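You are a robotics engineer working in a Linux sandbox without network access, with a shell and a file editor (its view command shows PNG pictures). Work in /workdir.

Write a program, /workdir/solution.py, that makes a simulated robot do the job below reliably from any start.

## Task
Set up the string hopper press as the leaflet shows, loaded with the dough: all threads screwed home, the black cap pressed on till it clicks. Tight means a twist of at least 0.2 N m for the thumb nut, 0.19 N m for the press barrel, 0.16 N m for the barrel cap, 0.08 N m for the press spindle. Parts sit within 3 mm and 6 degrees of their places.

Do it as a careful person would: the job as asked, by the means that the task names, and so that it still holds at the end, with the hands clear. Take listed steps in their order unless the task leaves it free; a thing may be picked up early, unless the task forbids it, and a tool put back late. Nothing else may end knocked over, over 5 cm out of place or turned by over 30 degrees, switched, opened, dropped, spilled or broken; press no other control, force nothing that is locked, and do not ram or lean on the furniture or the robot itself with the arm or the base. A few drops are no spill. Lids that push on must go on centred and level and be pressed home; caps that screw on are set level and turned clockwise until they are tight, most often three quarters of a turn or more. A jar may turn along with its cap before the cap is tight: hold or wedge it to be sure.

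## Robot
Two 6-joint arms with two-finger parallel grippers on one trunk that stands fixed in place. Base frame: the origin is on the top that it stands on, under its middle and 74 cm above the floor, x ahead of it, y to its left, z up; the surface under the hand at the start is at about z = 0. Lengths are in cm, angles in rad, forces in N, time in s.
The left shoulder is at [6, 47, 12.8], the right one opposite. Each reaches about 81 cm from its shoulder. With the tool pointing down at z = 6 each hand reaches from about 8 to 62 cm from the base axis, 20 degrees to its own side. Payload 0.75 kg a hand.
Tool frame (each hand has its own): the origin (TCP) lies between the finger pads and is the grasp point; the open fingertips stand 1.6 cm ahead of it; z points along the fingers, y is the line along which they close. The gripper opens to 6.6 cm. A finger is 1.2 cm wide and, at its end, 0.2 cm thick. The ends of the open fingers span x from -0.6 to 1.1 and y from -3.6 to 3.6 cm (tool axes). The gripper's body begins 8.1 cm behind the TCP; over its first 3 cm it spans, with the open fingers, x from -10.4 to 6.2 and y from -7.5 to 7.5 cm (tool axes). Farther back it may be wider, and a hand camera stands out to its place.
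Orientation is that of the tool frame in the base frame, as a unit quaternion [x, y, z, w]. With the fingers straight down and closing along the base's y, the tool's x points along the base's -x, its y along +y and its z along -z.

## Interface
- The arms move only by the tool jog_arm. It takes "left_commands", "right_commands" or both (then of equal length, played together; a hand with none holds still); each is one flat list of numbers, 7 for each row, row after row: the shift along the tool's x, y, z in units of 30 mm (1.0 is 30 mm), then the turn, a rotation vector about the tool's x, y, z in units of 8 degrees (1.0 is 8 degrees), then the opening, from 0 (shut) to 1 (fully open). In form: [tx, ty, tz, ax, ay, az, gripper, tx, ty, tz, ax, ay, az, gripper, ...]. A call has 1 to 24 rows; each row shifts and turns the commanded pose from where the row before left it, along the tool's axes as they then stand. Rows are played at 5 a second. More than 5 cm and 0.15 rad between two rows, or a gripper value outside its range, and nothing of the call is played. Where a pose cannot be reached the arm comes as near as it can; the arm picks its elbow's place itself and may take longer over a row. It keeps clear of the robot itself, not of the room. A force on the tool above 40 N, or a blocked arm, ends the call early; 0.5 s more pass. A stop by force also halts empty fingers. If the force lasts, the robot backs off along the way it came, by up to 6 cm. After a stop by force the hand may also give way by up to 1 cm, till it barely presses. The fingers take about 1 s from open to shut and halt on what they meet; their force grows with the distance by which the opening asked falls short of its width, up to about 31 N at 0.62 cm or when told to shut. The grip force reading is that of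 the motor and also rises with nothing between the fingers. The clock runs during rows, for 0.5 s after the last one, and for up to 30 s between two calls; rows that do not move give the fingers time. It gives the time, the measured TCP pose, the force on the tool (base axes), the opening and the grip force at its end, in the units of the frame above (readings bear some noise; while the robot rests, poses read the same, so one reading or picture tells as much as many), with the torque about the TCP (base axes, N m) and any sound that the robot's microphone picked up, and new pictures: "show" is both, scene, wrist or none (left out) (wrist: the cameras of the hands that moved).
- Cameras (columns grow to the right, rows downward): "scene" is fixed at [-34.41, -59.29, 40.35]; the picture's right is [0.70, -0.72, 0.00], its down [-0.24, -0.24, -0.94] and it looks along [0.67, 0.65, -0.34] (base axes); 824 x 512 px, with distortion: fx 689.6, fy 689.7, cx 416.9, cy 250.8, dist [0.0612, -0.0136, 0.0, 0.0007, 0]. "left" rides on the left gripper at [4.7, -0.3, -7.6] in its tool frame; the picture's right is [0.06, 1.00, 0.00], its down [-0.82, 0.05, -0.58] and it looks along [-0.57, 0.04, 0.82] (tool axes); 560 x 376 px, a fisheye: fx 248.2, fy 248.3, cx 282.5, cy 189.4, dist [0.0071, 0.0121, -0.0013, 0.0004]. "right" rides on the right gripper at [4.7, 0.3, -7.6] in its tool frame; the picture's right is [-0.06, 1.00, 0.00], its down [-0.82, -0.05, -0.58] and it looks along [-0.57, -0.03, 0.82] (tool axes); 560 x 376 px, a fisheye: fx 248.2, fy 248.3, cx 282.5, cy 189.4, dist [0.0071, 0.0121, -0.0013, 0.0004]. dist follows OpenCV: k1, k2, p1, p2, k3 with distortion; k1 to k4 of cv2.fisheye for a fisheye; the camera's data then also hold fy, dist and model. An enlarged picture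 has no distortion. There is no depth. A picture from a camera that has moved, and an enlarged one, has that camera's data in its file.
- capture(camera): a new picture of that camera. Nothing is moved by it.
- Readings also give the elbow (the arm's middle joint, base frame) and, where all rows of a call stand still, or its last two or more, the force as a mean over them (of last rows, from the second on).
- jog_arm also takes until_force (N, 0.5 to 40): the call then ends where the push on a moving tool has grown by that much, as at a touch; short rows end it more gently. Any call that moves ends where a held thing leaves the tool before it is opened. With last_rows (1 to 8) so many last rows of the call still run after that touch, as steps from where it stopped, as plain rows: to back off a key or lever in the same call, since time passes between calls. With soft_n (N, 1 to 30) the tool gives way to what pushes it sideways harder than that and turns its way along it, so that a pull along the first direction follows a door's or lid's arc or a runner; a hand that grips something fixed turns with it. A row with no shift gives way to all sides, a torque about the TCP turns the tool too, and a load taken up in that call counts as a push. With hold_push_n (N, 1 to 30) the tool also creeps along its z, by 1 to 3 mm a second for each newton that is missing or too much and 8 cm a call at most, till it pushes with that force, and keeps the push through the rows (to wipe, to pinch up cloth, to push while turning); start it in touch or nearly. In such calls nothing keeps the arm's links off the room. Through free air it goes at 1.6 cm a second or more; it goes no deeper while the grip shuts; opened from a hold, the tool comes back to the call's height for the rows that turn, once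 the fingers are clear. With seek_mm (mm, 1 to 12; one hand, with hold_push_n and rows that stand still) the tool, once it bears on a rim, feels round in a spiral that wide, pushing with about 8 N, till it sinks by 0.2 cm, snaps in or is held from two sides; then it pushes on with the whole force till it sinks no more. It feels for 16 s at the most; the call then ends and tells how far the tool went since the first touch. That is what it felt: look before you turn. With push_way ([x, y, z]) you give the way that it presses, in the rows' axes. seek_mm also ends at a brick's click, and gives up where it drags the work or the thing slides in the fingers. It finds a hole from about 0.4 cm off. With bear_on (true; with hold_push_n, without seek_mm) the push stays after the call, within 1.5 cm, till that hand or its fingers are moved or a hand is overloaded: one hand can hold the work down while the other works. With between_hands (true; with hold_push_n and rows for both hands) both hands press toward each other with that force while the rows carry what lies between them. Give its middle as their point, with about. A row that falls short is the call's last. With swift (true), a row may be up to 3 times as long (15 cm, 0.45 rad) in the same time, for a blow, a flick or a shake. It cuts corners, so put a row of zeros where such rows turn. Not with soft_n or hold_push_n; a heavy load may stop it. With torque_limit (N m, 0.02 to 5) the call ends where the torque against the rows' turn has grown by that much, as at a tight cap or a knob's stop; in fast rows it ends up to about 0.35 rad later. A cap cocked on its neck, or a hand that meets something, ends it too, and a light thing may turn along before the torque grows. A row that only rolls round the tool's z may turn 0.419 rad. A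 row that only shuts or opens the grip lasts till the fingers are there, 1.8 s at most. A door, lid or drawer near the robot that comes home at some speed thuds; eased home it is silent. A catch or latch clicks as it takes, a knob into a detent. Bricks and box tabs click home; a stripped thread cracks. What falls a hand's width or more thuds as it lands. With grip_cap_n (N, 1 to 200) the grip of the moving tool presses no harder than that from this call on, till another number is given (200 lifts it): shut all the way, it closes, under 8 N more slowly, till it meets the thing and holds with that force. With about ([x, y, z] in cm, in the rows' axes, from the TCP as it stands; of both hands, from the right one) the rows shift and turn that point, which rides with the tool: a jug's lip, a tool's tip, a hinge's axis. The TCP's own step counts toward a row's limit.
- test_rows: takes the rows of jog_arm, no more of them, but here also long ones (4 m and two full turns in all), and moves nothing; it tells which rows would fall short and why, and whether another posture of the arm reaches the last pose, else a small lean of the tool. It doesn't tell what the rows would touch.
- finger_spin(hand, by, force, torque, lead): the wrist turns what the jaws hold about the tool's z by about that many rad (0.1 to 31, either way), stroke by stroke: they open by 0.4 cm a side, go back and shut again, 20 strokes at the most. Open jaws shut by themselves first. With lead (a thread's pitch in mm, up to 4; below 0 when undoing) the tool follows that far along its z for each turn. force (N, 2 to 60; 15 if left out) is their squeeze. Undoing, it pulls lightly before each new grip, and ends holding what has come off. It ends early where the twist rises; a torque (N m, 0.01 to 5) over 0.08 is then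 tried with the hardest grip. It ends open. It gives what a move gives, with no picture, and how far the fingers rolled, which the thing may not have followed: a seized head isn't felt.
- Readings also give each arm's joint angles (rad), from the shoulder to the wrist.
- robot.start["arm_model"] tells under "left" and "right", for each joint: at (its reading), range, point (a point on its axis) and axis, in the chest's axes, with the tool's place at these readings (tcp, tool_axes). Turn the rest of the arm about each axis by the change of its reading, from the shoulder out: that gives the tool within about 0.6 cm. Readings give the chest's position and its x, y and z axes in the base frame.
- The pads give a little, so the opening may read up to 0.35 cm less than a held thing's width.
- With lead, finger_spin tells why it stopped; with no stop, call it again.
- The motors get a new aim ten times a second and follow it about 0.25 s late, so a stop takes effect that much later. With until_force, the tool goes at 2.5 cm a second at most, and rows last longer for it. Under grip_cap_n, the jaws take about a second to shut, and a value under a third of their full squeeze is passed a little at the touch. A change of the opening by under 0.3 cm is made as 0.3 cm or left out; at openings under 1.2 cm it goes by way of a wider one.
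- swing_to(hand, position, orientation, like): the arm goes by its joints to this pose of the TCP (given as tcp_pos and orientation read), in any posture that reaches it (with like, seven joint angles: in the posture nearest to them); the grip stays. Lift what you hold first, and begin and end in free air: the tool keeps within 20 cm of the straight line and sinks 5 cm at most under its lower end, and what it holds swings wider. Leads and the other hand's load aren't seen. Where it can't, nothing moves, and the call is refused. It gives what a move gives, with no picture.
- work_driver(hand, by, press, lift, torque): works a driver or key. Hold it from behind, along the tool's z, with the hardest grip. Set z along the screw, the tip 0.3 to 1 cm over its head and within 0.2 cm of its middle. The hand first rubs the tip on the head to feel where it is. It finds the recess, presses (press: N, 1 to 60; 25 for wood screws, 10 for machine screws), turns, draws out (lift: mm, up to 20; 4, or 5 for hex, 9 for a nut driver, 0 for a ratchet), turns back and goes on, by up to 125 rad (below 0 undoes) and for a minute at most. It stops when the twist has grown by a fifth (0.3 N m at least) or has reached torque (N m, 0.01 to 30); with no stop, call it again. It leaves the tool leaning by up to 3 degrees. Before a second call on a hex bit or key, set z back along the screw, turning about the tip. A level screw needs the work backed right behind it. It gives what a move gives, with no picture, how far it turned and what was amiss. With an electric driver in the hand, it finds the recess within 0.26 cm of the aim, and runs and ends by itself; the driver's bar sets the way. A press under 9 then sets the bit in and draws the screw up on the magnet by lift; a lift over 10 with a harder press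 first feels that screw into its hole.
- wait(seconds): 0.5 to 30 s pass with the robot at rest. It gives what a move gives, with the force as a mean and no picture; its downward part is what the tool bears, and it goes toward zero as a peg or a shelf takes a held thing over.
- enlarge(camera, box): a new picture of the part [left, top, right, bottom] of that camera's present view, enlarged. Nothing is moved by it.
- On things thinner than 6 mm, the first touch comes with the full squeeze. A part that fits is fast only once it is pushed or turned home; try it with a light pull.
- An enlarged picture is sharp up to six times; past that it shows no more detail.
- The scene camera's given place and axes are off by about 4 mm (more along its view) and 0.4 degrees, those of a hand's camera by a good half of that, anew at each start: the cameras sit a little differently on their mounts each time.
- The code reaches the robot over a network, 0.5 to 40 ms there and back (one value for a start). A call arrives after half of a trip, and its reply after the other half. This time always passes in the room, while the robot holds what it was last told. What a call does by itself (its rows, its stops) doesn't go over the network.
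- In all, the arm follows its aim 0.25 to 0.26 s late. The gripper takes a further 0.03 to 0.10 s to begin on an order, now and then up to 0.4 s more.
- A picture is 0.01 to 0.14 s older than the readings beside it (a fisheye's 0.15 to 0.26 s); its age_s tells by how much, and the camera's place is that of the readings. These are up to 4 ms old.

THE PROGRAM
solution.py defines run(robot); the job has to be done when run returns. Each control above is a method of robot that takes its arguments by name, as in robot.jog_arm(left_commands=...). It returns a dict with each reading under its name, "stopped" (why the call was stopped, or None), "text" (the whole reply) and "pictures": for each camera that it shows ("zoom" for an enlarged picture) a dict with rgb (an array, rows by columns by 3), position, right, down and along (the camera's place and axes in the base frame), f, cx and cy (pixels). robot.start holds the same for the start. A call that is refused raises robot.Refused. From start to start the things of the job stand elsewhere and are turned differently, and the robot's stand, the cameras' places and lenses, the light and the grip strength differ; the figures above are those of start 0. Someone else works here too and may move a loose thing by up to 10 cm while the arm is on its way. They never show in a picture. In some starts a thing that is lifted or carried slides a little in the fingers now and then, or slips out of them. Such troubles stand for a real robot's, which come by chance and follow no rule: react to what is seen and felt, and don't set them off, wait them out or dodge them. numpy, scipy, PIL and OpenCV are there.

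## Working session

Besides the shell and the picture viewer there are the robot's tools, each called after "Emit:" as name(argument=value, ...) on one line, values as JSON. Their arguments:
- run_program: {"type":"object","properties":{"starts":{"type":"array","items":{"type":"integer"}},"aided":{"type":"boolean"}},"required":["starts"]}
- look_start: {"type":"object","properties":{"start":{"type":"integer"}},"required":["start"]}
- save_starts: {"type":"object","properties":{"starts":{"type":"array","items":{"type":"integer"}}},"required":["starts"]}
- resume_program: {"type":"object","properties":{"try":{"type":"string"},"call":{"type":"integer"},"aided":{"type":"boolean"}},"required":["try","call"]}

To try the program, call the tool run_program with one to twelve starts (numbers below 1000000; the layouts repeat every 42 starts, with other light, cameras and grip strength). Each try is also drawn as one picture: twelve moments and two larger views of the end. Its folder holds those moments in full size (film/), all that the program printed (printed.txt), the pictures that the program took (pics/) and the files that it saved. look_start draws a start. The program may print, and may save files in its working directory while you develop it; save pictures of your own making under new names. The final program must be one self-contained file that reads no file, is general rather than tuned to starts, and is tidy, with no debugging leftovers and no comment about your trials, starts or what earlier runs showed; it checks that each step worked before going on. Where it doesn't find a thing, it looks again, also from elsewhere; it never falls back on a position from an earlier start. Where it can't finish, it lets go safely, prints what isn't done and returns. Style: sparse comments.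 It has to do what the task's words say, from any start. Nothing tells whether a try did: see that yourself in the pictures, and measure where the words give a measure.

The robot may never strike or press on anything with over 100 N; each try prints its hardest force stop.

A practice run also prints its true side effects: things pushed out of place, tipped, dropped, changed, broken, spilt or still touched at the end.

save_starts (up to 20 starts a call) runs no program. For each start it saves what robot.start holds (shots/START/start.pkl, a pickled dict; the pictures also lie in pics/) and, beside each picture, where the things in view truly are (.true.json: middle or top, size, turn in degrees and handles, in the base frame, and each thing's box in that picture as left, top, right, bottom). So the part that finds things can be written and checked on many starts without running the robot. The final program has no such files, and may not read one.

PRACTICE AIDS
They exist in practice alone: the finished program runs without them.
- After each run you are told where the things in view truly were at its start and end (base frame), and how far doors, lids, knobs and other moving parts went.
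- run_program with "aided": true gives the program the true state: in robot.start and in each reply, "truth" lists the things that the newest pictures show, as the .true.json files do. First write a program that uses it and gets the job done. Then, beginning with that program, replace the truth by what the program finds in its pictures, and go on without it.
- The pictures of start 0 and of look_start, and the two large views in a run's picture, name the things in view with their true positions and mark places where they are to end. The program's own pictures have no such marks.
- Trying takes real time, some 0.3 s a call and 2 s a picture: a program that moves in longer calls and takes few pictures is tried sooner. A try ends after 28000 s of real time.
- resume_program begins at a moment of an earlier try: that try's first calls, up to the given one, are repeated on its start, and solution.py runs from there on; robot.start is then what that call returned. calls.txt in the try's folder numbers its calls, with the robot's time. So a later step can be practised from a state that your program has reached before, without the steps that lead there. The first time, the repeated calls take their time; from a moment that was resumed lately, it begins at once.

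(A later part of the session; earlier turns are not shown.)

```bash
cd /workdir && cat src/g_spot.py
```

```text
# ---------------------------------------------------------------- finding things

Patch = namedtuple("Patch", "wide pixels place colours whole")
WORK_AREA = Block((-3, -54, -9), (62, 65, 9))


def find_boards(views):
    """Where the two pale boards lie, to which the rest of the furniture belongs."""
    grid = np.mgrid[0:68:0.4, -60:68:0.4, 0.8:1].transpose(1, 2, 3, 0)[:, :, 0]
    slopes = np.zeros(grid.shape[:2] + (2,))
    for view in views:
        light, seen = view.sample(view.light(1.0)[1], grid)
        light[~seen | (norm(grid - view.pose[:3, 3], axis=2) > 2.5 * view.pose[2, 3])] = np.nan
        slopes += np.nan_to_num(np.clip(np.dstack(np.gradient(light)), -0.25, 0.25))
    slopes = cv2.GaussianBlur(slopes, (0, 0), 1.0)
    shifts, best = np.mgrid[-35:25, -45:35].reshape(2, -1).T, (-np.inf, None)
    rims = [np.linspace(square(1), np.roll(square(1), -1, 0), 21, axis=1) * (b.high - b.low)[:2] / 2
            + (b.high + b.low)[:2] / 2 for b in BOARDS]
    points, inward = np.concatenate(rims).reshape(-1, 2), np.tile(np.repeat([(0, -1), (1, 0), (0, 1), (-1, 0)], 21, 0), (2, 1))
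    for yaw in np.arange(-8, 8.1, 1) * DEG:
        R = about_z(yaw)[:2, :2]
        cells = np.round((points @ R.T - grid[0, 0, :2]) / 0.4).astype(int) + shifts[:, None]
        cells = np.clip(cells, 0, np.array(grid.shape[:2]) - 1)
        score = (slopes[cells[..., 0], cells[..., 1]] * (inward @ R.T)).sum((1, 2)) * (1 - abs(yaw))
        if score.max() > best[0]:
            best = score.max(), shift(*shifts[score.argmax()] * 0.4) @ spin(yaw)
    anchor, boards = best[1], Shape(*BOARDS, colour="white")
    return refine(views, boards, anchor, belief(anchor, (1, 1, 0.01), (1e-4, 1e-4, 0.03)), 6.0, finest=1.5).pose


def floor_height(room, points):
    """The height of the wood under some points, and which wood it is: table, board or base."""
    flat = np.reshape(points, (-1, 3)) * (1, 1, 0) + 0.45 * Z
    local = carry(inverse(room.anchor), flat)
    wood = 1 * np.any([board.distance(local) < 0 for board in BOARDS], 0)
    wood[PLATE_SOLID.distance(carry(inverse(room.base), flat)) < 0] = 2
    return np.array([0, 0.9, PLATE])[wood], wood


def strangeness(room, view, known):
    """How far each pixel's hue is from that of the woods round it; zero where nothing is sought."""
    r, g, b = view.light(0.8)
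    hue, pixels = cv2.merge([r - g, g - b]), np.indices(r.shape)[::-1].reshape(2, -1).T
    ground, eye = view.ground(pixels, 0.9), view.pose[:3, 3]
    sought = (view.free.ravel() > 0) & (norm(ground - eye, axis=1) < 2.0 * eye[2]) & view.shows(pixels, 0)
    view.inner = cv2.erode(np.uint8(sought.reshape(r.shape)), np.ones((9, 9), np.uint8)) > 0
    sought &= WORK_AREA.distance(carry(inverse(room.anchor), ground)) < 0
    sought[sought] = known.first_hit(eye, ground[sought] - eye) > 1.1
    sought = cv2.erode(sought.reshape(r.shape).astype(np.uint8), np.ones((5, 5), np.uint8)) > 0
    wood, far = floor_height(room, ground)[1].reshape(r.shape), np.full(r.shape, 9.0)
    for k in range(3):
        own = sought & (wood == k)
        if own.sum() > 300:
            woody = own & (hue[..., 0] > 0.06) & (hue[..., 0] < 0.65) & (hue[..., 1] < 0.8)
            usual = np.median(hue[woody if woody.any() else own], 0)
            for _ in range(3):
                weight = np.float32(own * np.exp(-(norm(hue - usual, axis=2) / 0.1) ** 2))[..., None]
                total = cv2.blur(cv2.blur(np.dstack([hue * weight, weight]), (41, 41)), (41, 41))
                usual = (total[..., :2] + 0.01 * usual) / (total[..., 2:] + 0.01)
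            near = cv2.dilate(np.uint8(wood == k), np.ones((25, 25), np.uint8)) > 0
            far = np.where(near, np.minimum(far, norm(hue - usual, axis=2) / (0.3 + norm(usual, axis=2))), far)
    return np.where(sought & (far < 9), far, 0)


def patches(room, view, known):
    """Patches of a wide view that are neither wood nor anything known."""
    strange, (r, g, b), found = strangeness(room, view, known), view.light(0.8), []
    brush = cv2.getStructuringElement(cv2.MORPH_ELLIPSE, (int(0.3 * view.f[0] / view.pose[2, 3]) * 2 + 1,) * 2)
    mask = cv2.morphologyEx(np.uint8(strange > 0.2), cv2.MORPH_OPEN, np.ones((2, 2), np.uint8))
    view.strange = cv2.morphologyEx(cv2.morphologyEx(mask, cv2.MORPH_CLOSE, brush), cv2.MORPH_OPEN, brush)
    count, labels = cv2.connectedComponents(cv2.morphologyEx(view.strange, cv2.MORPH_CLOSE, brush))
    for k in range(1, count):
        own = labels == k
        pixels = np.argwhere(own)[:, ::-1]
        place = view.ground(pixels.mean(0), 2.0)
        area = len(pixels) * (norm(place - view.pose[:3, 3]) / view.f[0]) ** 2
        if area > 1.2 and (strange[own] > 0.27).mean() * area > 0.6:
            warm, yellow = (r - g)[own], (g - b)[own]
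            shares = {"brass": (yellow > 0.5) & (warm < 0.6), "red": warm > 0.6, "plain": (warm < 0.25) & (yellow < 0.25)}
            found.append(Patch(view, pixels, place, {name: share.mean() * area for name, share in shares.items()},
                               view.inner[own].all()))
    return found


# each kind's hue and the least area of it (square cm), its tilts at rest on level ground, and its other likely tilts
Look = namedtuple("Look", "hue least resting leaning step")
LOOKS = {
    **{name: Look("brass", 0.5, [0], [14, 28], 18) for name in NESTS},
    "steel disc": Look("plain", 2, [0, 180], [12, 24, 36], 15), "saucer": Look("plain", 8, [0, 180], [8, 16], 10),
    "bridge": Look("brass", 8, [0], [0], 6), "nut": Look("brass", 0.3, [0, 90, 180], [15, 32, 50, 70, 110, 160], 18),
    "dough": Look("plain", 2, [0, 90], [15, 45, 60, 75], 15), "barrel": Look("brass", 8, [0, 93.6, 180], [12, 72, 84, 104], 12),
    "piston": Look("brass", 0.3, [0, 90, 129], [14, 28, 42], 15), "cap": Look("brass", 0.8, [0, 90, 134, 180], [12, 24], 15),
    "spindle": Look("brass", 0.8, [80.5], [60, 70, 92, 104], 9), "wheel": Look("red", 4, [0, 180], [14], 15),
    "black cap": Look("plain", 0.5, [0, 90, 180], [18, 35, 55, 72, 110], 20),
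}
OUTLINES = {kind: surface_balls(shape, 0.5)[:, :3] for kind, shape in SHAPES.items()}


def attitudes(kind, tilts):
    step = LOOKS[kind].step
    turns = np.arange(0, 360 / FOLDS[kind], min(step, 15)) if kind in FOLDS and kind != "spindle" else [0]
    return [turn(heading(a) * t * DEG) @ about_z(b * DEG) for t in tilts for b in turns
            for a in np.linspace(0, 2 * np.pi, max(1, int(360 / step * np.sin(t * DEG))), endpoint=False)]


def oddness(room, kind, pose):
    """How unlikely it is that a part lies like this."""
    slant = min(tilt(pose), np.pi - tilt(pose)) / DEG if kind == "dough" else tilt(pose) / DEG
    middle = carry(pose, SHAPES[kind].middle)
    ledge = np.ptp(floor_height(room, middle + 1.2 * (carry(pose, OUTLINES[kind]) - middle))[0]) > 0
    leaning = abs(np.subtract(LOOKS[kind].resting, slant)).min() > 3
    return leaning * (0.02 if ledge else 0.12) + 0.15 * (slant > 115 or slant > 60 and kind in ("piston", "cap"))


def worth(fit):
    return (fit.score - 0.1) * (min(fit.count, 400) / 200) ** 0.3


def at_scale(view, point, scale):
    """The view made smaller, to no less than `scale` pixels a cm at a point."""
    return view.reduced(max(1, int(view.f[0] / norm(point - view.pose[:3, 3]) / scale)))


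def proposals(views, kind, place, reach, accept=lambda R: True):
    """Fits of a kind of part in all its likely attitudes; `place` gives its middle for each of them."""
    shape, look, found = SHAPES[kind], LOOKS[kind], []
    for tilts, give in ((look.resting, 0.01), (look.leaning, 0.15)):
        guesses = [frame(R, place(R) - R @ shape.middle) for R in attitudes(kind, tilts) if accept(R)]
        for view in views if guesses else []:
            middle = carry(guesses[0], shape.middle)
            small = at_scale(view, middle, max(34 / shape.radius, 6))
            pixels = reach * small.f[0] / norm(middle - view.pose[:3, 3])
            for start, guess in search(small, shape, guesses, pixels, None, 2, 3, 4.0):
                found.append(refine([at_scale(v, middle, 20) for v in views], shape, start.pose,
                                    belief(guess, (3, 3, 0.4), (give, give, 0.15), np.eye(3)), 4.0, None, guess, 4.0))
    return found


def covered(patch, shape, pose):
    """The share of a shape's image that is not wood, and the pixels of the patch that this image covers."""
    wide = patch.wide
    corners = wide.project(carry(pose, shape.corners))
    grid = np.stack(np.meshgrid(*np.linspace(corners.min(0), corners.max(0), 28).T), -1).reshape(-1, 2)
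    grid = grid[wide.shows(grid)].round().astype(int)
    rays = wide.rays_out(np.r_[grid, patch.pixels[::len(patch.pixels) // 300 + 1]]) @ pose[:3, :3]
    hit = np.isfinite(shape.first_hit(carry(inverse(pose), wide.pose[:3, 3]), rays))
    inside = grid[hit[:len(grid)]]
    return wide.strange[inside[:, 1], inside[:, 0]].sum() / (len(inside) + 1), hit[len(grid):]


def candidates(room, patch, view, kinds):
    """The few parts and poses that look most like one patch."""
    floor, middle, found = floor_height(room, patch.place)[0][0], patch.pixels.mean(0), []
    spread = norm(patch.wide.ground(patch.pixels, 2.0) - patch.place, axis=1).max()
    for kind in kinds:
        shape, own = SHAPES[kind], []
        if patch.colours[LOOKS[kind].hue] >= LOOKS[kind].least:
            place = lambda R: patch.wide.ground(middle, floor + 0.1 - ((OUTLINES[kind] - shape.middle) @ R[2]).min())
            for fit in proposals([view], kind, place, max(1.2, spread - 0.5 * shape.radius)):
                filled, claim = covered(patch, shape, fit.pose)
                own.append((worth(fit) + 0.5 * (filled + claim.mean()) - oddness(room, kind, fit.pose), kind, fit.pose))
        found += sorted(own, key=lambda c: -c[0])[:2]
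    return sorted(found, key=lambda c: -c[0])[:6]


def identify(room, looks, kinds):
    """Weighs each candidate against all close-ups of its place; returns the kinds and poses that explain them best."""
    weighed = []
    for value, kind, pose in [c for look in looks for c in candidates(room, *look, sorted(set(kinds)))]:
        shape, values, claims, poses = SHAPES[kind], [], {}, []
        middle = carry(pose, shape.middle)
        for k, (patch, view) in enumerate(looks if value > 0.7 else []):
            if norm(patch.place - middle) < 9 and view.shows(view.project(middle)) and covered(patch, shape, pose)[1].any():
                fit = refine([at_scale(view, middle, 20)], shape, pose, belief(pose, 0.25, 0.02), 7.0, spacing=4.0)
                filled, claims[k] = covered(patch, shape, fit.pose)
                values.append(worth(fit) + 0.5 * (filled + claims[k].mean()))
                poses.append(difference(fit.pose, pose))
        if values:
            value = (np.mean(values) + np.median(values)) / 2 - 0.08 / len(values) - oddness(room, kind, pose)
            weighed.append((value, kind, stepped(pose, np.mean(poses, 0)), claims))
    wanted, taken, found = list(kinds), {}, []
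    for value, kind, pose, claims in sorted(weighed, key=lambda c: -c[0]):
        shared = np.mean([(claim & taken.get(k, False)).sum() / (claim.sum() + 1) for k, claim in claims.items()])
        if kind in wanted and value > 0.95 and shared < 0.4:
            wanted.remove(kind)
            taken.update({k: claim | taken.get(k, False) for k, claim in claims.items()})
            found.append((kind, pose, value))
    return found


class Finder:
    STATIONS = [(17, 22), (37, 33), (22, -19), (39, -27), (36, 3), (14, 33), (30, -38), (30, 46), (46, -10), (15, -5)]

    def __init__(self, room, eyes):
        self.room, self.eyes = room, eyes

    def rolled(self, arm, q, rolls):
        """Goes to the same place with the wrist rolled to each angle in turn, where there is room."""
        room = self.room
        for roll in rolls:
            joints = np.r_[q[:5], roll]
            if room.clearance(arm, joints, room.body(arm), room.solids())[0] > 1.2:
                room.travel(arm, joints)
                arm.rest()
                yield roll

    def over(self, point, height):
        """The nearer free arm that can look down on a point, and its joints."""
        for arm in sorted(self.room.arms, key=lambda arm: norm(arm.shoulder - point)):
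            if not arm.load:
                self.room.make_way(arm)
                arm.grip(WIDEST)
                q = vantage(self.room, arm, point, (0, 0, height), (0, 15, 30, 45))
                if q is not None:
                    return arm, q
        return None, None

    def find_base(self, near, yaws):
        """Looks round over a place, and over others beside it, for the base with all that sits on it."""
        shape, steps, views = self.room.assembly()[1], np.linspace(-12, 12, 6), []
        guesses = [shift(near[0] + x, near[1] + y) @ spin(yaw) for x in steps for y in steps for yaw in yaws]
        for offset in ((0, 0), (-7, 5), (6, -5)):
            arm, q = self.over(np.r_[np.add(near[:2], offset), 0], max(24, shape.high[2] + 6))
            fits = []
            for _ in self.rolled(arm, q, np.array([2.1, 0, -2.1]) * np.sign(arm.q[5])) if arm else []:
                views.append(arm.picture())
                fits.append(match(views[-1:], shape, guesses, 1.4, 0.1, keep=10))
                note("base", arm, fits[-1], guesses[0])
                if fits[-1].score > 0.6 and fits[-1].count > 200:
                    break
            best = max(fits, key=Fit.merit, default=Fit(None))
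            if best.score > 0.4:
                self.room.set_base(best.pose)
                self.eyes.base_lost = False
                return views
        raise Trouble("the base is nowhere to be seen")

    def scan(self, place, height, looks):
        """Looks round from over a place and takes a close-up of each patch that is not known."""
        room, first = self.room, len(looks)
        arm, q = self.over(np.r_[place[:2], 0], height)
        known = Shape(*room.trunk.pieces, *Shape(*FURNITURE.pieces[5:]).placed(room.anchor).pieces,
                      *[piece for piece in room.loose() if piece[0] is not PLATE_SOLID.pieces[0][0]])
        for _ in self.rolled(arm, q, np.array([2.1, 0, -2.1]) * np.sign(arm.q[5])) if arm else []:
            wide = arm.picture()
            for patch in patches(room, wide, known):
                near = [k for k, (old, _) in enumerate(looks) if norm(old.place - patch.place) < 3]
                poor = [k for k in near if not looks[k][0].whole]
                fresh = not near or patch.whole and len(near) - len(poor) < 3 and all(k in poor for k in near if k >= first)
                if fresh and norm(patch.place - wide.pose[:3, 3]) < 1.55 * wide.pose[2, 3]:
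                    rim = wide.ground(cv2.convexHull(np.int32(patch.pixels))[:, 0], 2.0)
                    looks.append((patch, arm.picture(rim, 14)))

    def name(self, looks, things):
        whole = [look for look in looks if look[0].whole
                 or not any(other.whole and norm(other.place - look[0].place) < 4 for other, _ in looks)]
        found = identify(self.room, whole, [thing.kind for thing in things])
        note("found", self.room.arms[0], found, whole)
        for kind, pose, _ in found:
            next(thing for thing in things if thing.kind == kind and thing.pose is None).pose = pose
        return [look[0].place for look in whole
                if all(norm(carry(pose, SHAPES[kind].middle) - look[0].place) > SHAPES[kind].radius * 0.5 for kind, pose, _ in found)]

    def lost(self):
        return [thing for thing in self.room.things.values()
                if thing.pose is None and all(arm.load is not thing for arm in self.room.arms)]

    def survey(self):
        """Finds all loose parts anew; where one is missing, looks again from elsewhere."""
        for thing in self.room.things.values():
            if thing.seat is None:
                thing.lose()
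        stations = carry(self.room.anchor, np.c_[self.STATIONS, np.zeros(len(self.STATIONS))])
        for places, height in ((stations[:4], 26), (stations[4:7], 22), (stations[7:], 24)):
            looks = []
            for place in places if self.lost() else []:
                self.scan(place, height, looks)
            odd, looks = self.name(looks, self.lost()), []
            for k, place in enumerate(odd if self.lost() else []):
                if all(norm(place - other) > 12 for other in odd[:k]):
                    self.scan(place, 18, looks)
            self.name(looks, self.lost())
        self.room.make_way(None)

    def look_for(self, thing):
        """Searches round the place where a part last was, and then everywhere."""
        thing.lose()
        for offsets, height in (([(-5, -3), (6, 4)], 20), ([(8, -9), (-6, 10)], 26)):
            looks = []
            for offset in offsets:
                self.scan(thing.last[:2] + offset, height, looks)
            self.name(looks, [thing])
            if thing.pose is not None:
                return self.room.make_way(None)
        self.survey()
        if thing.pose is None:
            raise Trouble(f"the {thing.name} is nowhere to be seen")

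    def study(self, thing):
        """Measures from two sides how a part lies."""
        middle, axis = thing.middle(), thing.pose[:3, 2]
        arm, q = self.over(middle, 4 + 1.3 * thing.shape.radius)
        rolls = [q[5], wrap(q[5] + np.pi) * 0.93] if arm else []
        views = [self.eyes.close_up(arm, thing.shape, thing.pose, 1.5) for _ in self.rolled(arm, q, rolls)]
        fits = proposals(views, thing.kind, lambda R: middle, 1.2, lambda R: abs(R[:, 2] @ axis) > 0.6)
        if fits:
            fit = max(fits, key=lambda fit: worth(fit) - oddness(self.room, thing.kind, fit.pose))
            note("study " + thing.name, arm, fit, thing.pose, at_scale(views[0], middle, 20), thing.shape)
            if fit.score < thing.proof():
                raise Trouble(f"the {thing.name} is not where it was")
            thing.pose = fit.pose
        self.room.make_way(None)

    def locate(self, thing):
        """Makes sure of how a part lies, searching for it where it has gone."""
        if thing.pose is not None:
            try:
                return self.study(thing)
            except Trouble:
                thing.searches += 1
        self.look_for(thing)
        self.study(thing)
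```

```bash
cd /workdir && cat src/h_hands.py src/i_base.py
```

```text
# ---------------------------------------------------------------- taking, setting down and screwing

Grip = namedtuple("Grip", "height leaning_height width past force")
GRIPS = {
    **{name: Grip(0.75, 0.7, 4.0, 0.4, 20) for name in [*NESTS, "steel disc"]},
    "saucer": Grip(1.6, 1.6, 0.1, 0.4, 31), "bridge": Grip(0.24, 0.24, 5.58, 0.6, 31),
    "nut": Grip(1.2, 1.2, 2.75, 0.85, 31), "dough": Grip(3.2, 2.8, 3.0, 1.0, 3), "barrel": Grip(7.5, 4.6, 4.8, 0.9, 31),
    "piston": Grip(2.4, 2.2, 1.38, 0.45, 31), "cap": Grip(2.6, 2.6, 2.57, 0.6, 31),
    "spindle": Grip(5.07, 5.07, 2.76, 0.7, 31), "wheel": Grip(1.2, 1.2, 2.61, 0.4, 31),
    "black cap": Grip(0.8, 0.8, 2.0, 0.45, 31),
}
Thread = namedtuple("Thread", "pitch length tight")
THREADS = {"nut": Thread(0.125, 0.77, 0.2), "barrel": Thread(0.2, 0.62, 0.19), "cap": Thread(0.2, 0.6, 0.16),
           "spindle": Thread(0.4, 2.05, 0.08)}
TIPS, PAD_MIDDLE, STROKE = 1.55, 0.36, 2.85
FLIP = np.diag([-1.0, 1, -1, 1])


def grasps(kind, leans):
    """Tool frames in a part's own frame, and what speaks against each."""
    grip, frames, drawbacks = GRIPS[kind], [], []
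    for lean in leans:
        place = shift(z=grip.leaning_height if abs(lean) > 20 else grip.height)
        if kind == "saucer":
            place = shift(0, 4.44) @ place @ spin(-15 * DEG, X)
        pad = shift(-0.07 if kind in THREADS and not lean else -PAD_MIDDLE, 0, grip.past - TIPS)
        for back in (0, min(0.5, grip.past - 0.1)):
            for half in (0, np.pi) if kind == "saucer" else (0,):
                for roll in (0, np.pi) if kind == "bridge" else np.arange(24) * np.pi / 12:
                    frames.append(spin(roll) @ place @ spin(lean * DEG, Y) @ FLIP @ spin(half) @ pad @ shift(z=-back))
                    drawbacks.append(abs(lean) / 15 + 2.5 * (back > 0))
    return np.array(frames), np.array(drawbacks)


def likenesses(kind):
    """The turns that leave a part looking the same."""
    folds = FOLDS[kind] if kind in FOLDS and kind != "spindle" else 24
    return np.array([spin(2 * np.pi * k / folds) for k in range(folds)])


def approach_gap(kind, leaving=False):
    return min(GRIPS[kind].width + (0.55 if leaving and kind == "piston" else 1.7 if kind == "dough" else 1.3), WIDEST)


def in_line(thing):
    """Whether a roll of the wrist turns the load about its own axis."""
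    middle = carry(thing.in_hand, (0, 0, GRIPS[thing.kind].height))
    return angle_between(thing.in_hand[:3, 2], -Z) < 2 * DEG and norm(middle[:2] - (0.07, 0)) < 0.15


class Hands:
    def __init__(self, room, eyes):
        self.room, self.eyes = room, eyes

    def costs(self, arm, poses, lift):
        """Joints and strain for tool poses that also have to be reached from `lift` cm above."""
        q, reached = arm.solve(poses)
        above = poses.copy()
        above[..., 2, 3] += lift
        high, also = arm.solve(above)
        good = reached & also & (abs(high - q).max(-1) < 0.8) & (poses[..., 2, 2] < -0.4) & (abs(poses[..., 2, 1]) < 0.75)
        return q, np.where(good, np.maximum(strain(q), strain(high)), np.inf)

    def room_for(self, arm, pose, kind, solids, links=True, leaving=False):
        """How clear the open hand stays on its way in to a pose."""
        q, reached = arm.solve([pose @ shift(z=-back) for back in (0, 1.2, 3.5)])
        return self.room.clearance(arm, q, hand_balls(approach_gap(kind, leaving)), solids, 1.0, links).min() if reached.all() else -1

    def room_to_take(self, arm, thing, pose, grasp, solids):
        own = self.room_for(arm, pose @ grasp, thing.kind, thing.shape.placed(pose), False) + 0.3
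        return own if own < 0 else min(own, self.room_for(arm, pose @ grasp, thing.kind, solids))

    def plan(self, thing, pose, goals, leans, lift):
        """The best arm and grasp for taking a thing that lies at a pose to one of the goals."""
        frames, drawbacks = grasps(thing.kind, leans)
        goals = (np.asarray(goals)[:, None] @ likenesses(thing.kind)).reshape(-1, 4, 4)
        options = []
        for arm in self.room.arms:
            taking = self.costs(arm, pose @ frames, 3.0)[1] + drawbacks
            for k in np.flatnonzero(np.isfinite(taking)):
                setting = self.costs(arm, goals @ frames[k], lift)[1]
                if np.isfinite(setting).any():
                    options.append((taking[k] + setting.min(), arm, frames[k], setting))
        there, best = self.room.solids([thing]), None
        for cost, arm, grasp, setting in sorted(options, key=lambda option: option[0]):
            if best and cost > best[0]:
                break
            space = self.room_to_take(arm, thing, pose, grasp, there)
            for k in np.argsort(setting)[:12] if space > 0.05 else []:
                if np.isfinite(setting[k]) and self.room_for(arm, goals[k] @ grasp, thing.kind, there, True, True) > -0.1:
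                    cost += setting[k] - setting.min() + 4 * max(0.6 - space, 0)
                    if not best or cost < best[0]:
                        best = cost, arm, grasp, goals[k]
                    break
        return best

    def ease(self, arm, thing, pose, lean, lift):
        """The least cost of holding a thing at a pose with one lean of the hand."""
        frames, drawbacks = grasps(thing.kind, [lean])
        costs, solids = self.costs(arm, pose @ frames, lift)[1] + drawbacks / 2, self.room.solids([thing])
        for k in np.argsort(costs):
            if np.isfinite(costs[k]) and self.room_to_take(arm, thing, pose, frames[k], solids) > 0.05:
                return costs[k]
        return np.inf

    def holds(self, arm, kind):
        return abs(arm.gap - GRIPS[kind].width) < 0.45 and not arm.slipped

    def close(self, arm, thing):
        grip, held = GRIPS[thing.kind], inverse(arm.tool()) @ thing.pose
        arm.slipped = False
        arm.grip(grip.width - 0.1 if thing.kind == "dough" else 0, grip.force, 2)
        if not self.holds(arm, thing.kind):
            arm.grip(approach_gap(thing.kind, True), rows=2)
            raise Trouble(f"the fingers missed the {thing.name}")
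        if thing.kind != "saucer":
            held[1, 3] -= carry(held, (0, 0, grip.height))[1]
        thing.lose()
        arm.load, thing.in_hand = thing, held

    def take(self, arm, thing, grasp):
        """Measures the thing from just above it, closes the fingers on it and lifts it."""
        self.room.make_way(arm)
        arm.grip(max(approach_gap(thing.kind), 4.5), 200)
        for _ in range(3):
            before = thing.pose
            self.room.travel(arm, arm.solve(thing.pose @ grasp @ shift(z=-3.5))[0])
            arm.rest()
            self.eyes.loose_thing(arm, thing)
            grasp = grasp if thing.kind == "bridge" else unspun(thing.pose, before) @ grasp
            if norm(difference(thing.pose @ grasp, before @ grasp)[:3]) < 1.2:
                break
        goal = thing.pose @ grasp
        arm.opening = approach_gap(thing.kind) / WIDEST
        arm.line(goal @ shift(z=-1.6))
        arm.settle(goal @ shift(z=-1.6), (0, 0, 1), 0.2, 0.5, 0.03, 4, goal[:3, 2])
        arm.line(goal @ shift(z=-0.1), 0.5)
        arm.settle(goal, (0, 0, 1), 0.06 if thing.kind in THREADS else 0.12, 0.1, 0.02, 10, goal[:3, 2])
        arm.rest()
        self.close(arm, thing)
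        note("grip", arm, goal)
        arm.line(moved(arm.tool(), 3.0 * Z), 1.0)
        arm.rest()
        self.eyes.held_thing(arm)

    def placing(self, arm, goal, lift, wound=False):
        """Of all the turns of the load that look the same at the goal, the one the arm manages best."""
        thing, solids = arm.load, self.room.solids()
        poses = goal @ likenesses(thing.kind) @ inverse(thing.in_hand)
        q, cost = self.costs(arm, poses, lift)
        cost = cost + (abs(q[:, 5] + 2.5) if wound else norm((q - arm.q) * LEVERS, axis=1) / 100)
        space = np.array([self.room_for(arm, pose, thing.kind, solids, True, True) if np.isfinite(c) else -1
                          for pose, c in zip(poses, cost)])
        if space.max() < -0.25:
            raise Trouble(f"the {thing.name} cannot be set down as it is held")
        return likenesses(thing.kind)[np.argmin(np.where(space < -0.25, np.inf, cost - 4 * np.minimum(space, 0.6)))]

    def lower(self, arm, goal, heights, across=0.05):
        """Brings the load down over its goal, lining it up at each of the heights."""
        back, foot = inverse(arm.load.in_hand), arm.load.in_hand[:3, 3]
        for height in heights:
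            arm.line(moved(goal, height * Z) @ back, 0.6)
            arm.settle(moved(goal, height * Z) @ back, foot, across, 0.15, 0.012)

    def height_over(self, arm, goal):
        return (arm.tool() @ arm.load.in_hand)[2, 3] - goal[2, 3]

    def sink(self, arm, goal, slack):
        """Presses the load lightly into its place, stirring it where it sticks."""
        back, rock = inverse(arm.load.in_hand), 0.5 * (arm.load.kind == "wheel")
        for press, stir in ((0.05, 0), (0.3, 0), (0.3, 0.2), (0.4, 0.4)):
            depth = max(self.height_over(arm, goal) - 0.3, 0) if stir else 0
            path = [moved(goal, stir * heading(a) * (a < 7) + (depth - press) * Z) @ spin(rock * stir * np.sin(2 * a) * (a < 7)) @ back
                    for a in np.arange(10 if stir else 1) * 0.8]
            arm.follow(arm.solve(path)[0], 0.25)
            note("sink", arm, goal @ back, press)
            if self.height_over(arm, goal) < slack or arm.clicked:
                break
        arm.rest()
        if self.height_over(arm, goal) > 0.5 and not arm.clicked:
            raise Trouble(f"the {arm.load.name} does not go in")

    def press(self, arm):
        """Pushes the load straight down, harder each time, until it clicks."""
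        start = arm.tool()
        for depth in (0.3, 0.55, 0.8, 1.05):
            if not arm.clicked:
                arm.follow(arm.solve([moved(start, -depth * Z)])[0], 0.15)
                note("press", arm, start, depth)
        arm.rest()
        if not arm.clicked:
            raise Trouble(f"the {arm.load.name} does not click")

    def release(self, arm):
        thing = arm.load
        thing.pose, arm.load = arm.tool() @ thing.in_hand, None
        arm.grip(approach_gap(thing.kind, True), rows=2)

    def back_off(self, arm):
        arm.line(arm.tool() @ shift(z=-3.5), 0.8)
        arm.rest()

    def set_down(self, arm, goal, turn_it=True):
        thing = arm.load
        goal = goal @ self.placing(arm, goal, 3.0) if turn_it else goal
        self.room.travel(arm, arm.solve(moved(goal, 2.5 * Z) @ inverse(thing.in_hand))[0])
        arm.rest()
        if turn_it:
            self.eyes.held_thing(arm)
        self.lower(arm, goal, [0.8], 0.3)
        arm.line(moved(goal, -0.2 * Z) @ inverse(thing.in_hand), 0.25)
        note("down", arm, goal @ inverse(thing.in_hand))
        arm.rest()
        self.release(arm)
        self.back_off(arm)

    def centre_on(self, arm, thing, axis):
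        """Rolls the open hand back, sees the part from two sides on the way, and grips it on the roll axis."""
        grip, views = GRIPS[thing.kind], []
        pose = frame(axis, carry(thing.pose, (0, 0, grip.height))) @ shift(z=-grip.height)
        for roll in (np.pi - STROKE, -STROKE):
            arm.roll(roll - arm.q[5])
            views.append(self.eyes.close_up(arm, thing.shape, pose))
        others = self.eyes.cover([thing])
        fit = match(views, thing.shape, spins(thing.kind, pose), 0.2, (0.004, 0.004, 0.1), others)
        note("regrip", arm, fit, pose, views[-1], thing.shape, others)
        if fit.score < 0.2:
            raise Trouble(f"the {thing.name} is not seen between the fingers")
        thing.pose, tool = fit.pose, arm.tool()
        goal = frame(swing(tool[:3, 2], -axis[:, 2]) @ tool[:3, :3], carry(fit.pose, (0, 0, grip.height)))
        goal = goal @ shift(-0.07, 0, grip.past - TIPS)
        if norm(difference(goal, tool)[:3]) > 0.8:
            arm.line(goal, 0.5)
        arm.settle(goal, (0, 0, 1), 0.06, 0.15, 0.015)
        note("centred", arm, goal)
        arm.rest()
        self.close(arm, thing)

    def stroke(self, arm, sink):
        """Turns the load clockwise as far as the wrist goes, bearing down on it; tells whether it got stiff."""
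        for part in (0.5, 1.0):
            arm.follow(arm.solve([moved(arm.tool(), -sink / 2 * Z)])[0], 0.3)
            start = arm.q[5]
            stiff = arm.roll(part * (STROKE - start), 0.3, torque_limit=0.1)
            arm.load.turns += (arm.q[5] - start) / (2 * np.pi)
            note("stroke", arm, stiff)
            if stiff:
                return True
        return False

    def tighten(self, arm, tight):
        """Turns on in small steps; tells whether the twist passed `tight` with a margin."""
        twists = []
        while len(twists) < 12 and arm.q[5] < 3.0:
            arm.roll(0.025)
            twists.append(arm.twist)
            note("tighten", arm, len(twists))
            if np.mean(twists[-2:]) > 1.6 * tight + 0.12 and len(twists) > 1:
                break
        arm.roll(-max(twists[-1], 0) / 10)
        return np.mean(sorted(twists)[-3:]) > tight + 0.03

    def screw(self, arm, thing, goal):
        """Screws a part that sits on its thread down until it is tight."""
        thread = THREADS[thing.kind]
        for _ in range(int(thread.length / thread.pitch * 1.3) + 6):
            if not arm.load:
                self.centre_on(arm, thing, goal[:3, :3])
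            try:
                stiff = self.stroke(arm, thread.pitch) and arm.q[5] < 2.6
                deep = self.height_over(arm, goal) < 0.25 or thing.turns * thread.pitch > 0.7 * thread.length
                thing.tight = stiff and deep and self.tighten(arm, thread.tight)
                note("height", arm, self.height_over(arm, goal), thing.turns)
                arm.rest()
            finally:
                self.release(arm)
                thing.seat = inverse(self.room.base) @ thing.pose
            arm.sync()
            if thing.tight:
                return self.back_off(arm)
        raise Trouble(f"the {thing.name} does not get tight")


# ---------------------------------------------------------------- bringing the base within reach

DRAG_SPREAD = 12.0
RIM = np.concatenate(np.linspace(square(1), np.roll(square(1), -1, 0), 10, endpoint=False)) * (10.5, 9.4)


def planar(pose):
    return np.array([[*pose[:2, 3], np.arctan2(pose[1, 0], pose[0, 0])]])


def spots(states, points):
    """Where points of the base lie for each state (x, y, yaw)."""
    c, s = np.cos(states[..., 2:]), np.sin(states[..., 2:])
    x, y = np.transpose(points)[:2]
    return np.stack([states[..., :1] + c * x - s * y, states[..., 1:2] + s * x + c * y], -1)


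def dragged(states, posts, steps):
    """How the base slides and turns when a post is moved by a step; also the line of the pull."""
    lever = spots(states, [post[:2, 3] for post in POSTS])[np.arange(len(states)), posts] - states[:, :2]
    lever = lever[:, ::-1] * (-1, 1)
    swerve = (lever * steps).sum(1, keepdims=True) / (DRAG_SPREAD ** 2 + (lever ** 2).sum(1, keepdims=True))
    return states + np.c_[steps - swerve * lever, swerve], steps - swerve * lever


def awkwardness(room, states):
    """How hard it is for the arms to work at the press."""
    points = spots(states, [M[:2, 3] for M in [AXIS] + POSTS])
    left, right = (norm(points - arm.shoulder[:2], axis=-1) for arm in room.arms)
    over = lambda reach, most: np.maximum(reach - most, 0)
    return (2 * over(np.minimum(left[:, 0], right[:, 0]), 47.0) + 0.25 * over(right[:, 0], 48)
            + 0.25 * over(left[:, 1:], 54).sum(1) + over(np.minimum(left, right), 54).sum(1))


def floor_plan(room, things):
    """A function that gives the distance from points on the table to the nearest obstacle."""
    cells = np.ones((400, 400), np.uint8)
    cell = lambda points: np.round((np.asarray(points)[..., :2] + (20, 50)) * 4).astype(np.int32)
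    outlines = [circle(5.6), carry(room.anchor, [(54, -16, 0), (54, 29, 0), (70, 29, 0), (70, -16, 0)])]
    outlines += [carry(room.anchor, Shape(board).corners) for board in BOARDS]
    outlines += [carry(thing.pose, surface_balls(thing.shape)[:, :3]) for thing in things]
    for points in outlines:
        cv2.fillConvexPoly(cells, cv2.convexHull(cell(points)), 0)
    distance = cv2.distanceTransform(cells, cv2.DIST_L2, 5) / 4
    return lambda points: distance[tuple(np.clip(cell(points), 0, 399).T[::-1])].T


def plan_pulls(room, banned):
    """Pulls (post, step) that slide the base to a good place; the first is unlike the banned ones."""
    space = floor_plan(room, [thing for thing in room.things.values() if thing.seat is None and thing.pose is not None])
    states = planar(room.base)
    tight = min(space(spots(states, RIM)).min() - 0.25, 0.9)
    posts, ways = np.repeat([0, 1], 24), np.tile(circle(1.5), (2, 1))
    plans, spent = [[]], np.zeros(1)
    best = awkwardness(room, states)[0], []
    for _ in range(6):
        parent, action = np.divmod(np.arange(len(states) * 48), 48)
        now, cost, grown = states[parent], spent[parent] + 0.6, []
        for length in range(1, 9):
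            now = dragged(now, posts[action], ways[action])[0]
            gap = space(spots(now, RIM)).min(1)
            cost = cost + 0.02 + 0.02 * length * np.maximum(2.0 - gap, 0) ** 2
            for post, step in banned if plans == [[]] else []:
                gap[(posts[action] == post) & (norm(ways[action] * length - step, axis=1) < 2.5)] = -1
            now, cost, parent, action = (a[gap > tight] for a in (now, cost, parent, action))
            grown.append((now, cost, parent, action, np.full(len(now), length)))
        now, cost, parent, action, length = (np.concatenate(column) for column in zip(*grown))
        if not len(now):
            break
        total = cost + awkwardness(room, now)
        order = np.argsort(total)
        order = order[np.sort(np.unique(np.round(now[order] / (1.5, 1.5, 0.15)), axis=0, return_index=True)[1])][:120]
        plans = [plans[parent[k]] + [(posts[action[k]], ways[action[k]] * length[k])] for k in order]
        states, spent = now[order], cost[order]
        if total[order[0]] < best[0]:
            best = total[order[0]], plans[0]
    return best[1]


def hold_on_post(room, post, step):
    """An arm and its pose for a pull, with the fingers closing along the line of the pull; also that line."""
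    line = unit(np.r_[dragged(planar(room.base), [post], step[None])[1][0], 0])
    step, solids, options = np.r_[step, 0], room.solids(), []
    grip = POSTS[post] @ shift(z=4.6)
    for arm in room.arms:
        for sign in (-1, 1):
            for lean in range(-45, 46, 15):
                axes = turn(line * lean * DEG) @ np.array([cross(sign * line, -Z), sign * line, -Z]).T
                pose = frame(axes, carry(room.base @ grip, (0, 0, 0))) @ shift(-PAD_MIDDLE, 0, -0.6)
                q, reached = arm.solve([pose, moved(pose, 6 * Z), moved(pose, 1.2 * step), moved(pose, step + 6 * Z)])
                if reached.all() and np.ptp(q, axis=0).max() < 1.5:
                    space = min(room.clearance(arm, q[:2], hand_balls(3.6), solids).min() + 0.5,
                                room.clearance(arm, q[2:], hand_balls(3.6), room.solids(["base"])).min())
                    if space > 0.7:
                        options.append((strain(q).max() + abs(lean) / 30 + norm((q[1] - arm.q) * LEVERS) / 60, arm, pose))
    return (*min(options, key=lambda option: option[0])[1:], line) if options else None


def pull_post(room, eyes, post, step, arm, pose, line):
    relative, step = inverse(room.base) @ pose, np.r_[step, 0]
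    room.make_way(arm)
    arm.grip(WIDEST)
    room.travel(arm, arm.solve(moved(pose, 6 * Z))[0])
    arm.rest()
    eyes.station(arm)
    pose = room.base @ relative
    arm.opening = 3.6 / WIDEST
    arm.line(moved(pose, 5.5 * Z))
    arm.line(pose, 1.0)
    arm.settle(pose, (0, 0, 1), 0.15, 0.4, 0.04, 5)
    arm.grip(0, 200, 2)
    eyes.base_lost = True
    start = arm.tool()[:3, 3]
    for _ in range(3):
        left = step - (arm.tool()[:3, 3] - start) * (1, 1, 0)
        if left @ unit(step) < 0.4 or arm.gap < 1.0:
            break
        arm.line(moved(pose, step + 1.5 * line + (left if _ else 0)), 0.8)
        note("pull", arm, moved(pose, step))
    arm.rest(2)
    done, state = (arm.tool()[:3, 3] - start)[None, :2], planar(room.base)
    arm.grip(3.6, rows=2)
    arm.line(moved(arm.tool(), 6 * Z), 1.2)
    for _ in range(8):
        state = dragged(state, [post], done / 8)[0]
    room.set_base(shift(*state[0, :2]) @ spin(state[0, 2]))
    arm.grip(WIDEST)
    room.travel(arm, vantage(room, arm, carry(room.base, (0, 0, 3)), (2.5, 0, 14)))
    arm.rest()
    eyes.station(arm, 1.5)


def bring_base(room, eyes):
    """Slides the base by its posts to where an arm can work straight over the top of the press."""
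    for _ in range(8):
        room.make_way(None)
        banned, hold = [], None
        while not hold:
            pulls = plan_pulls(room, banned)
            if not pulls or len(banned) > 30:
                return
            hold = hold_on_post(room, *pulls[0])
            banned.append(pulls[0])
        pull_post(room, eyes, *pulls[0], *hold)
```

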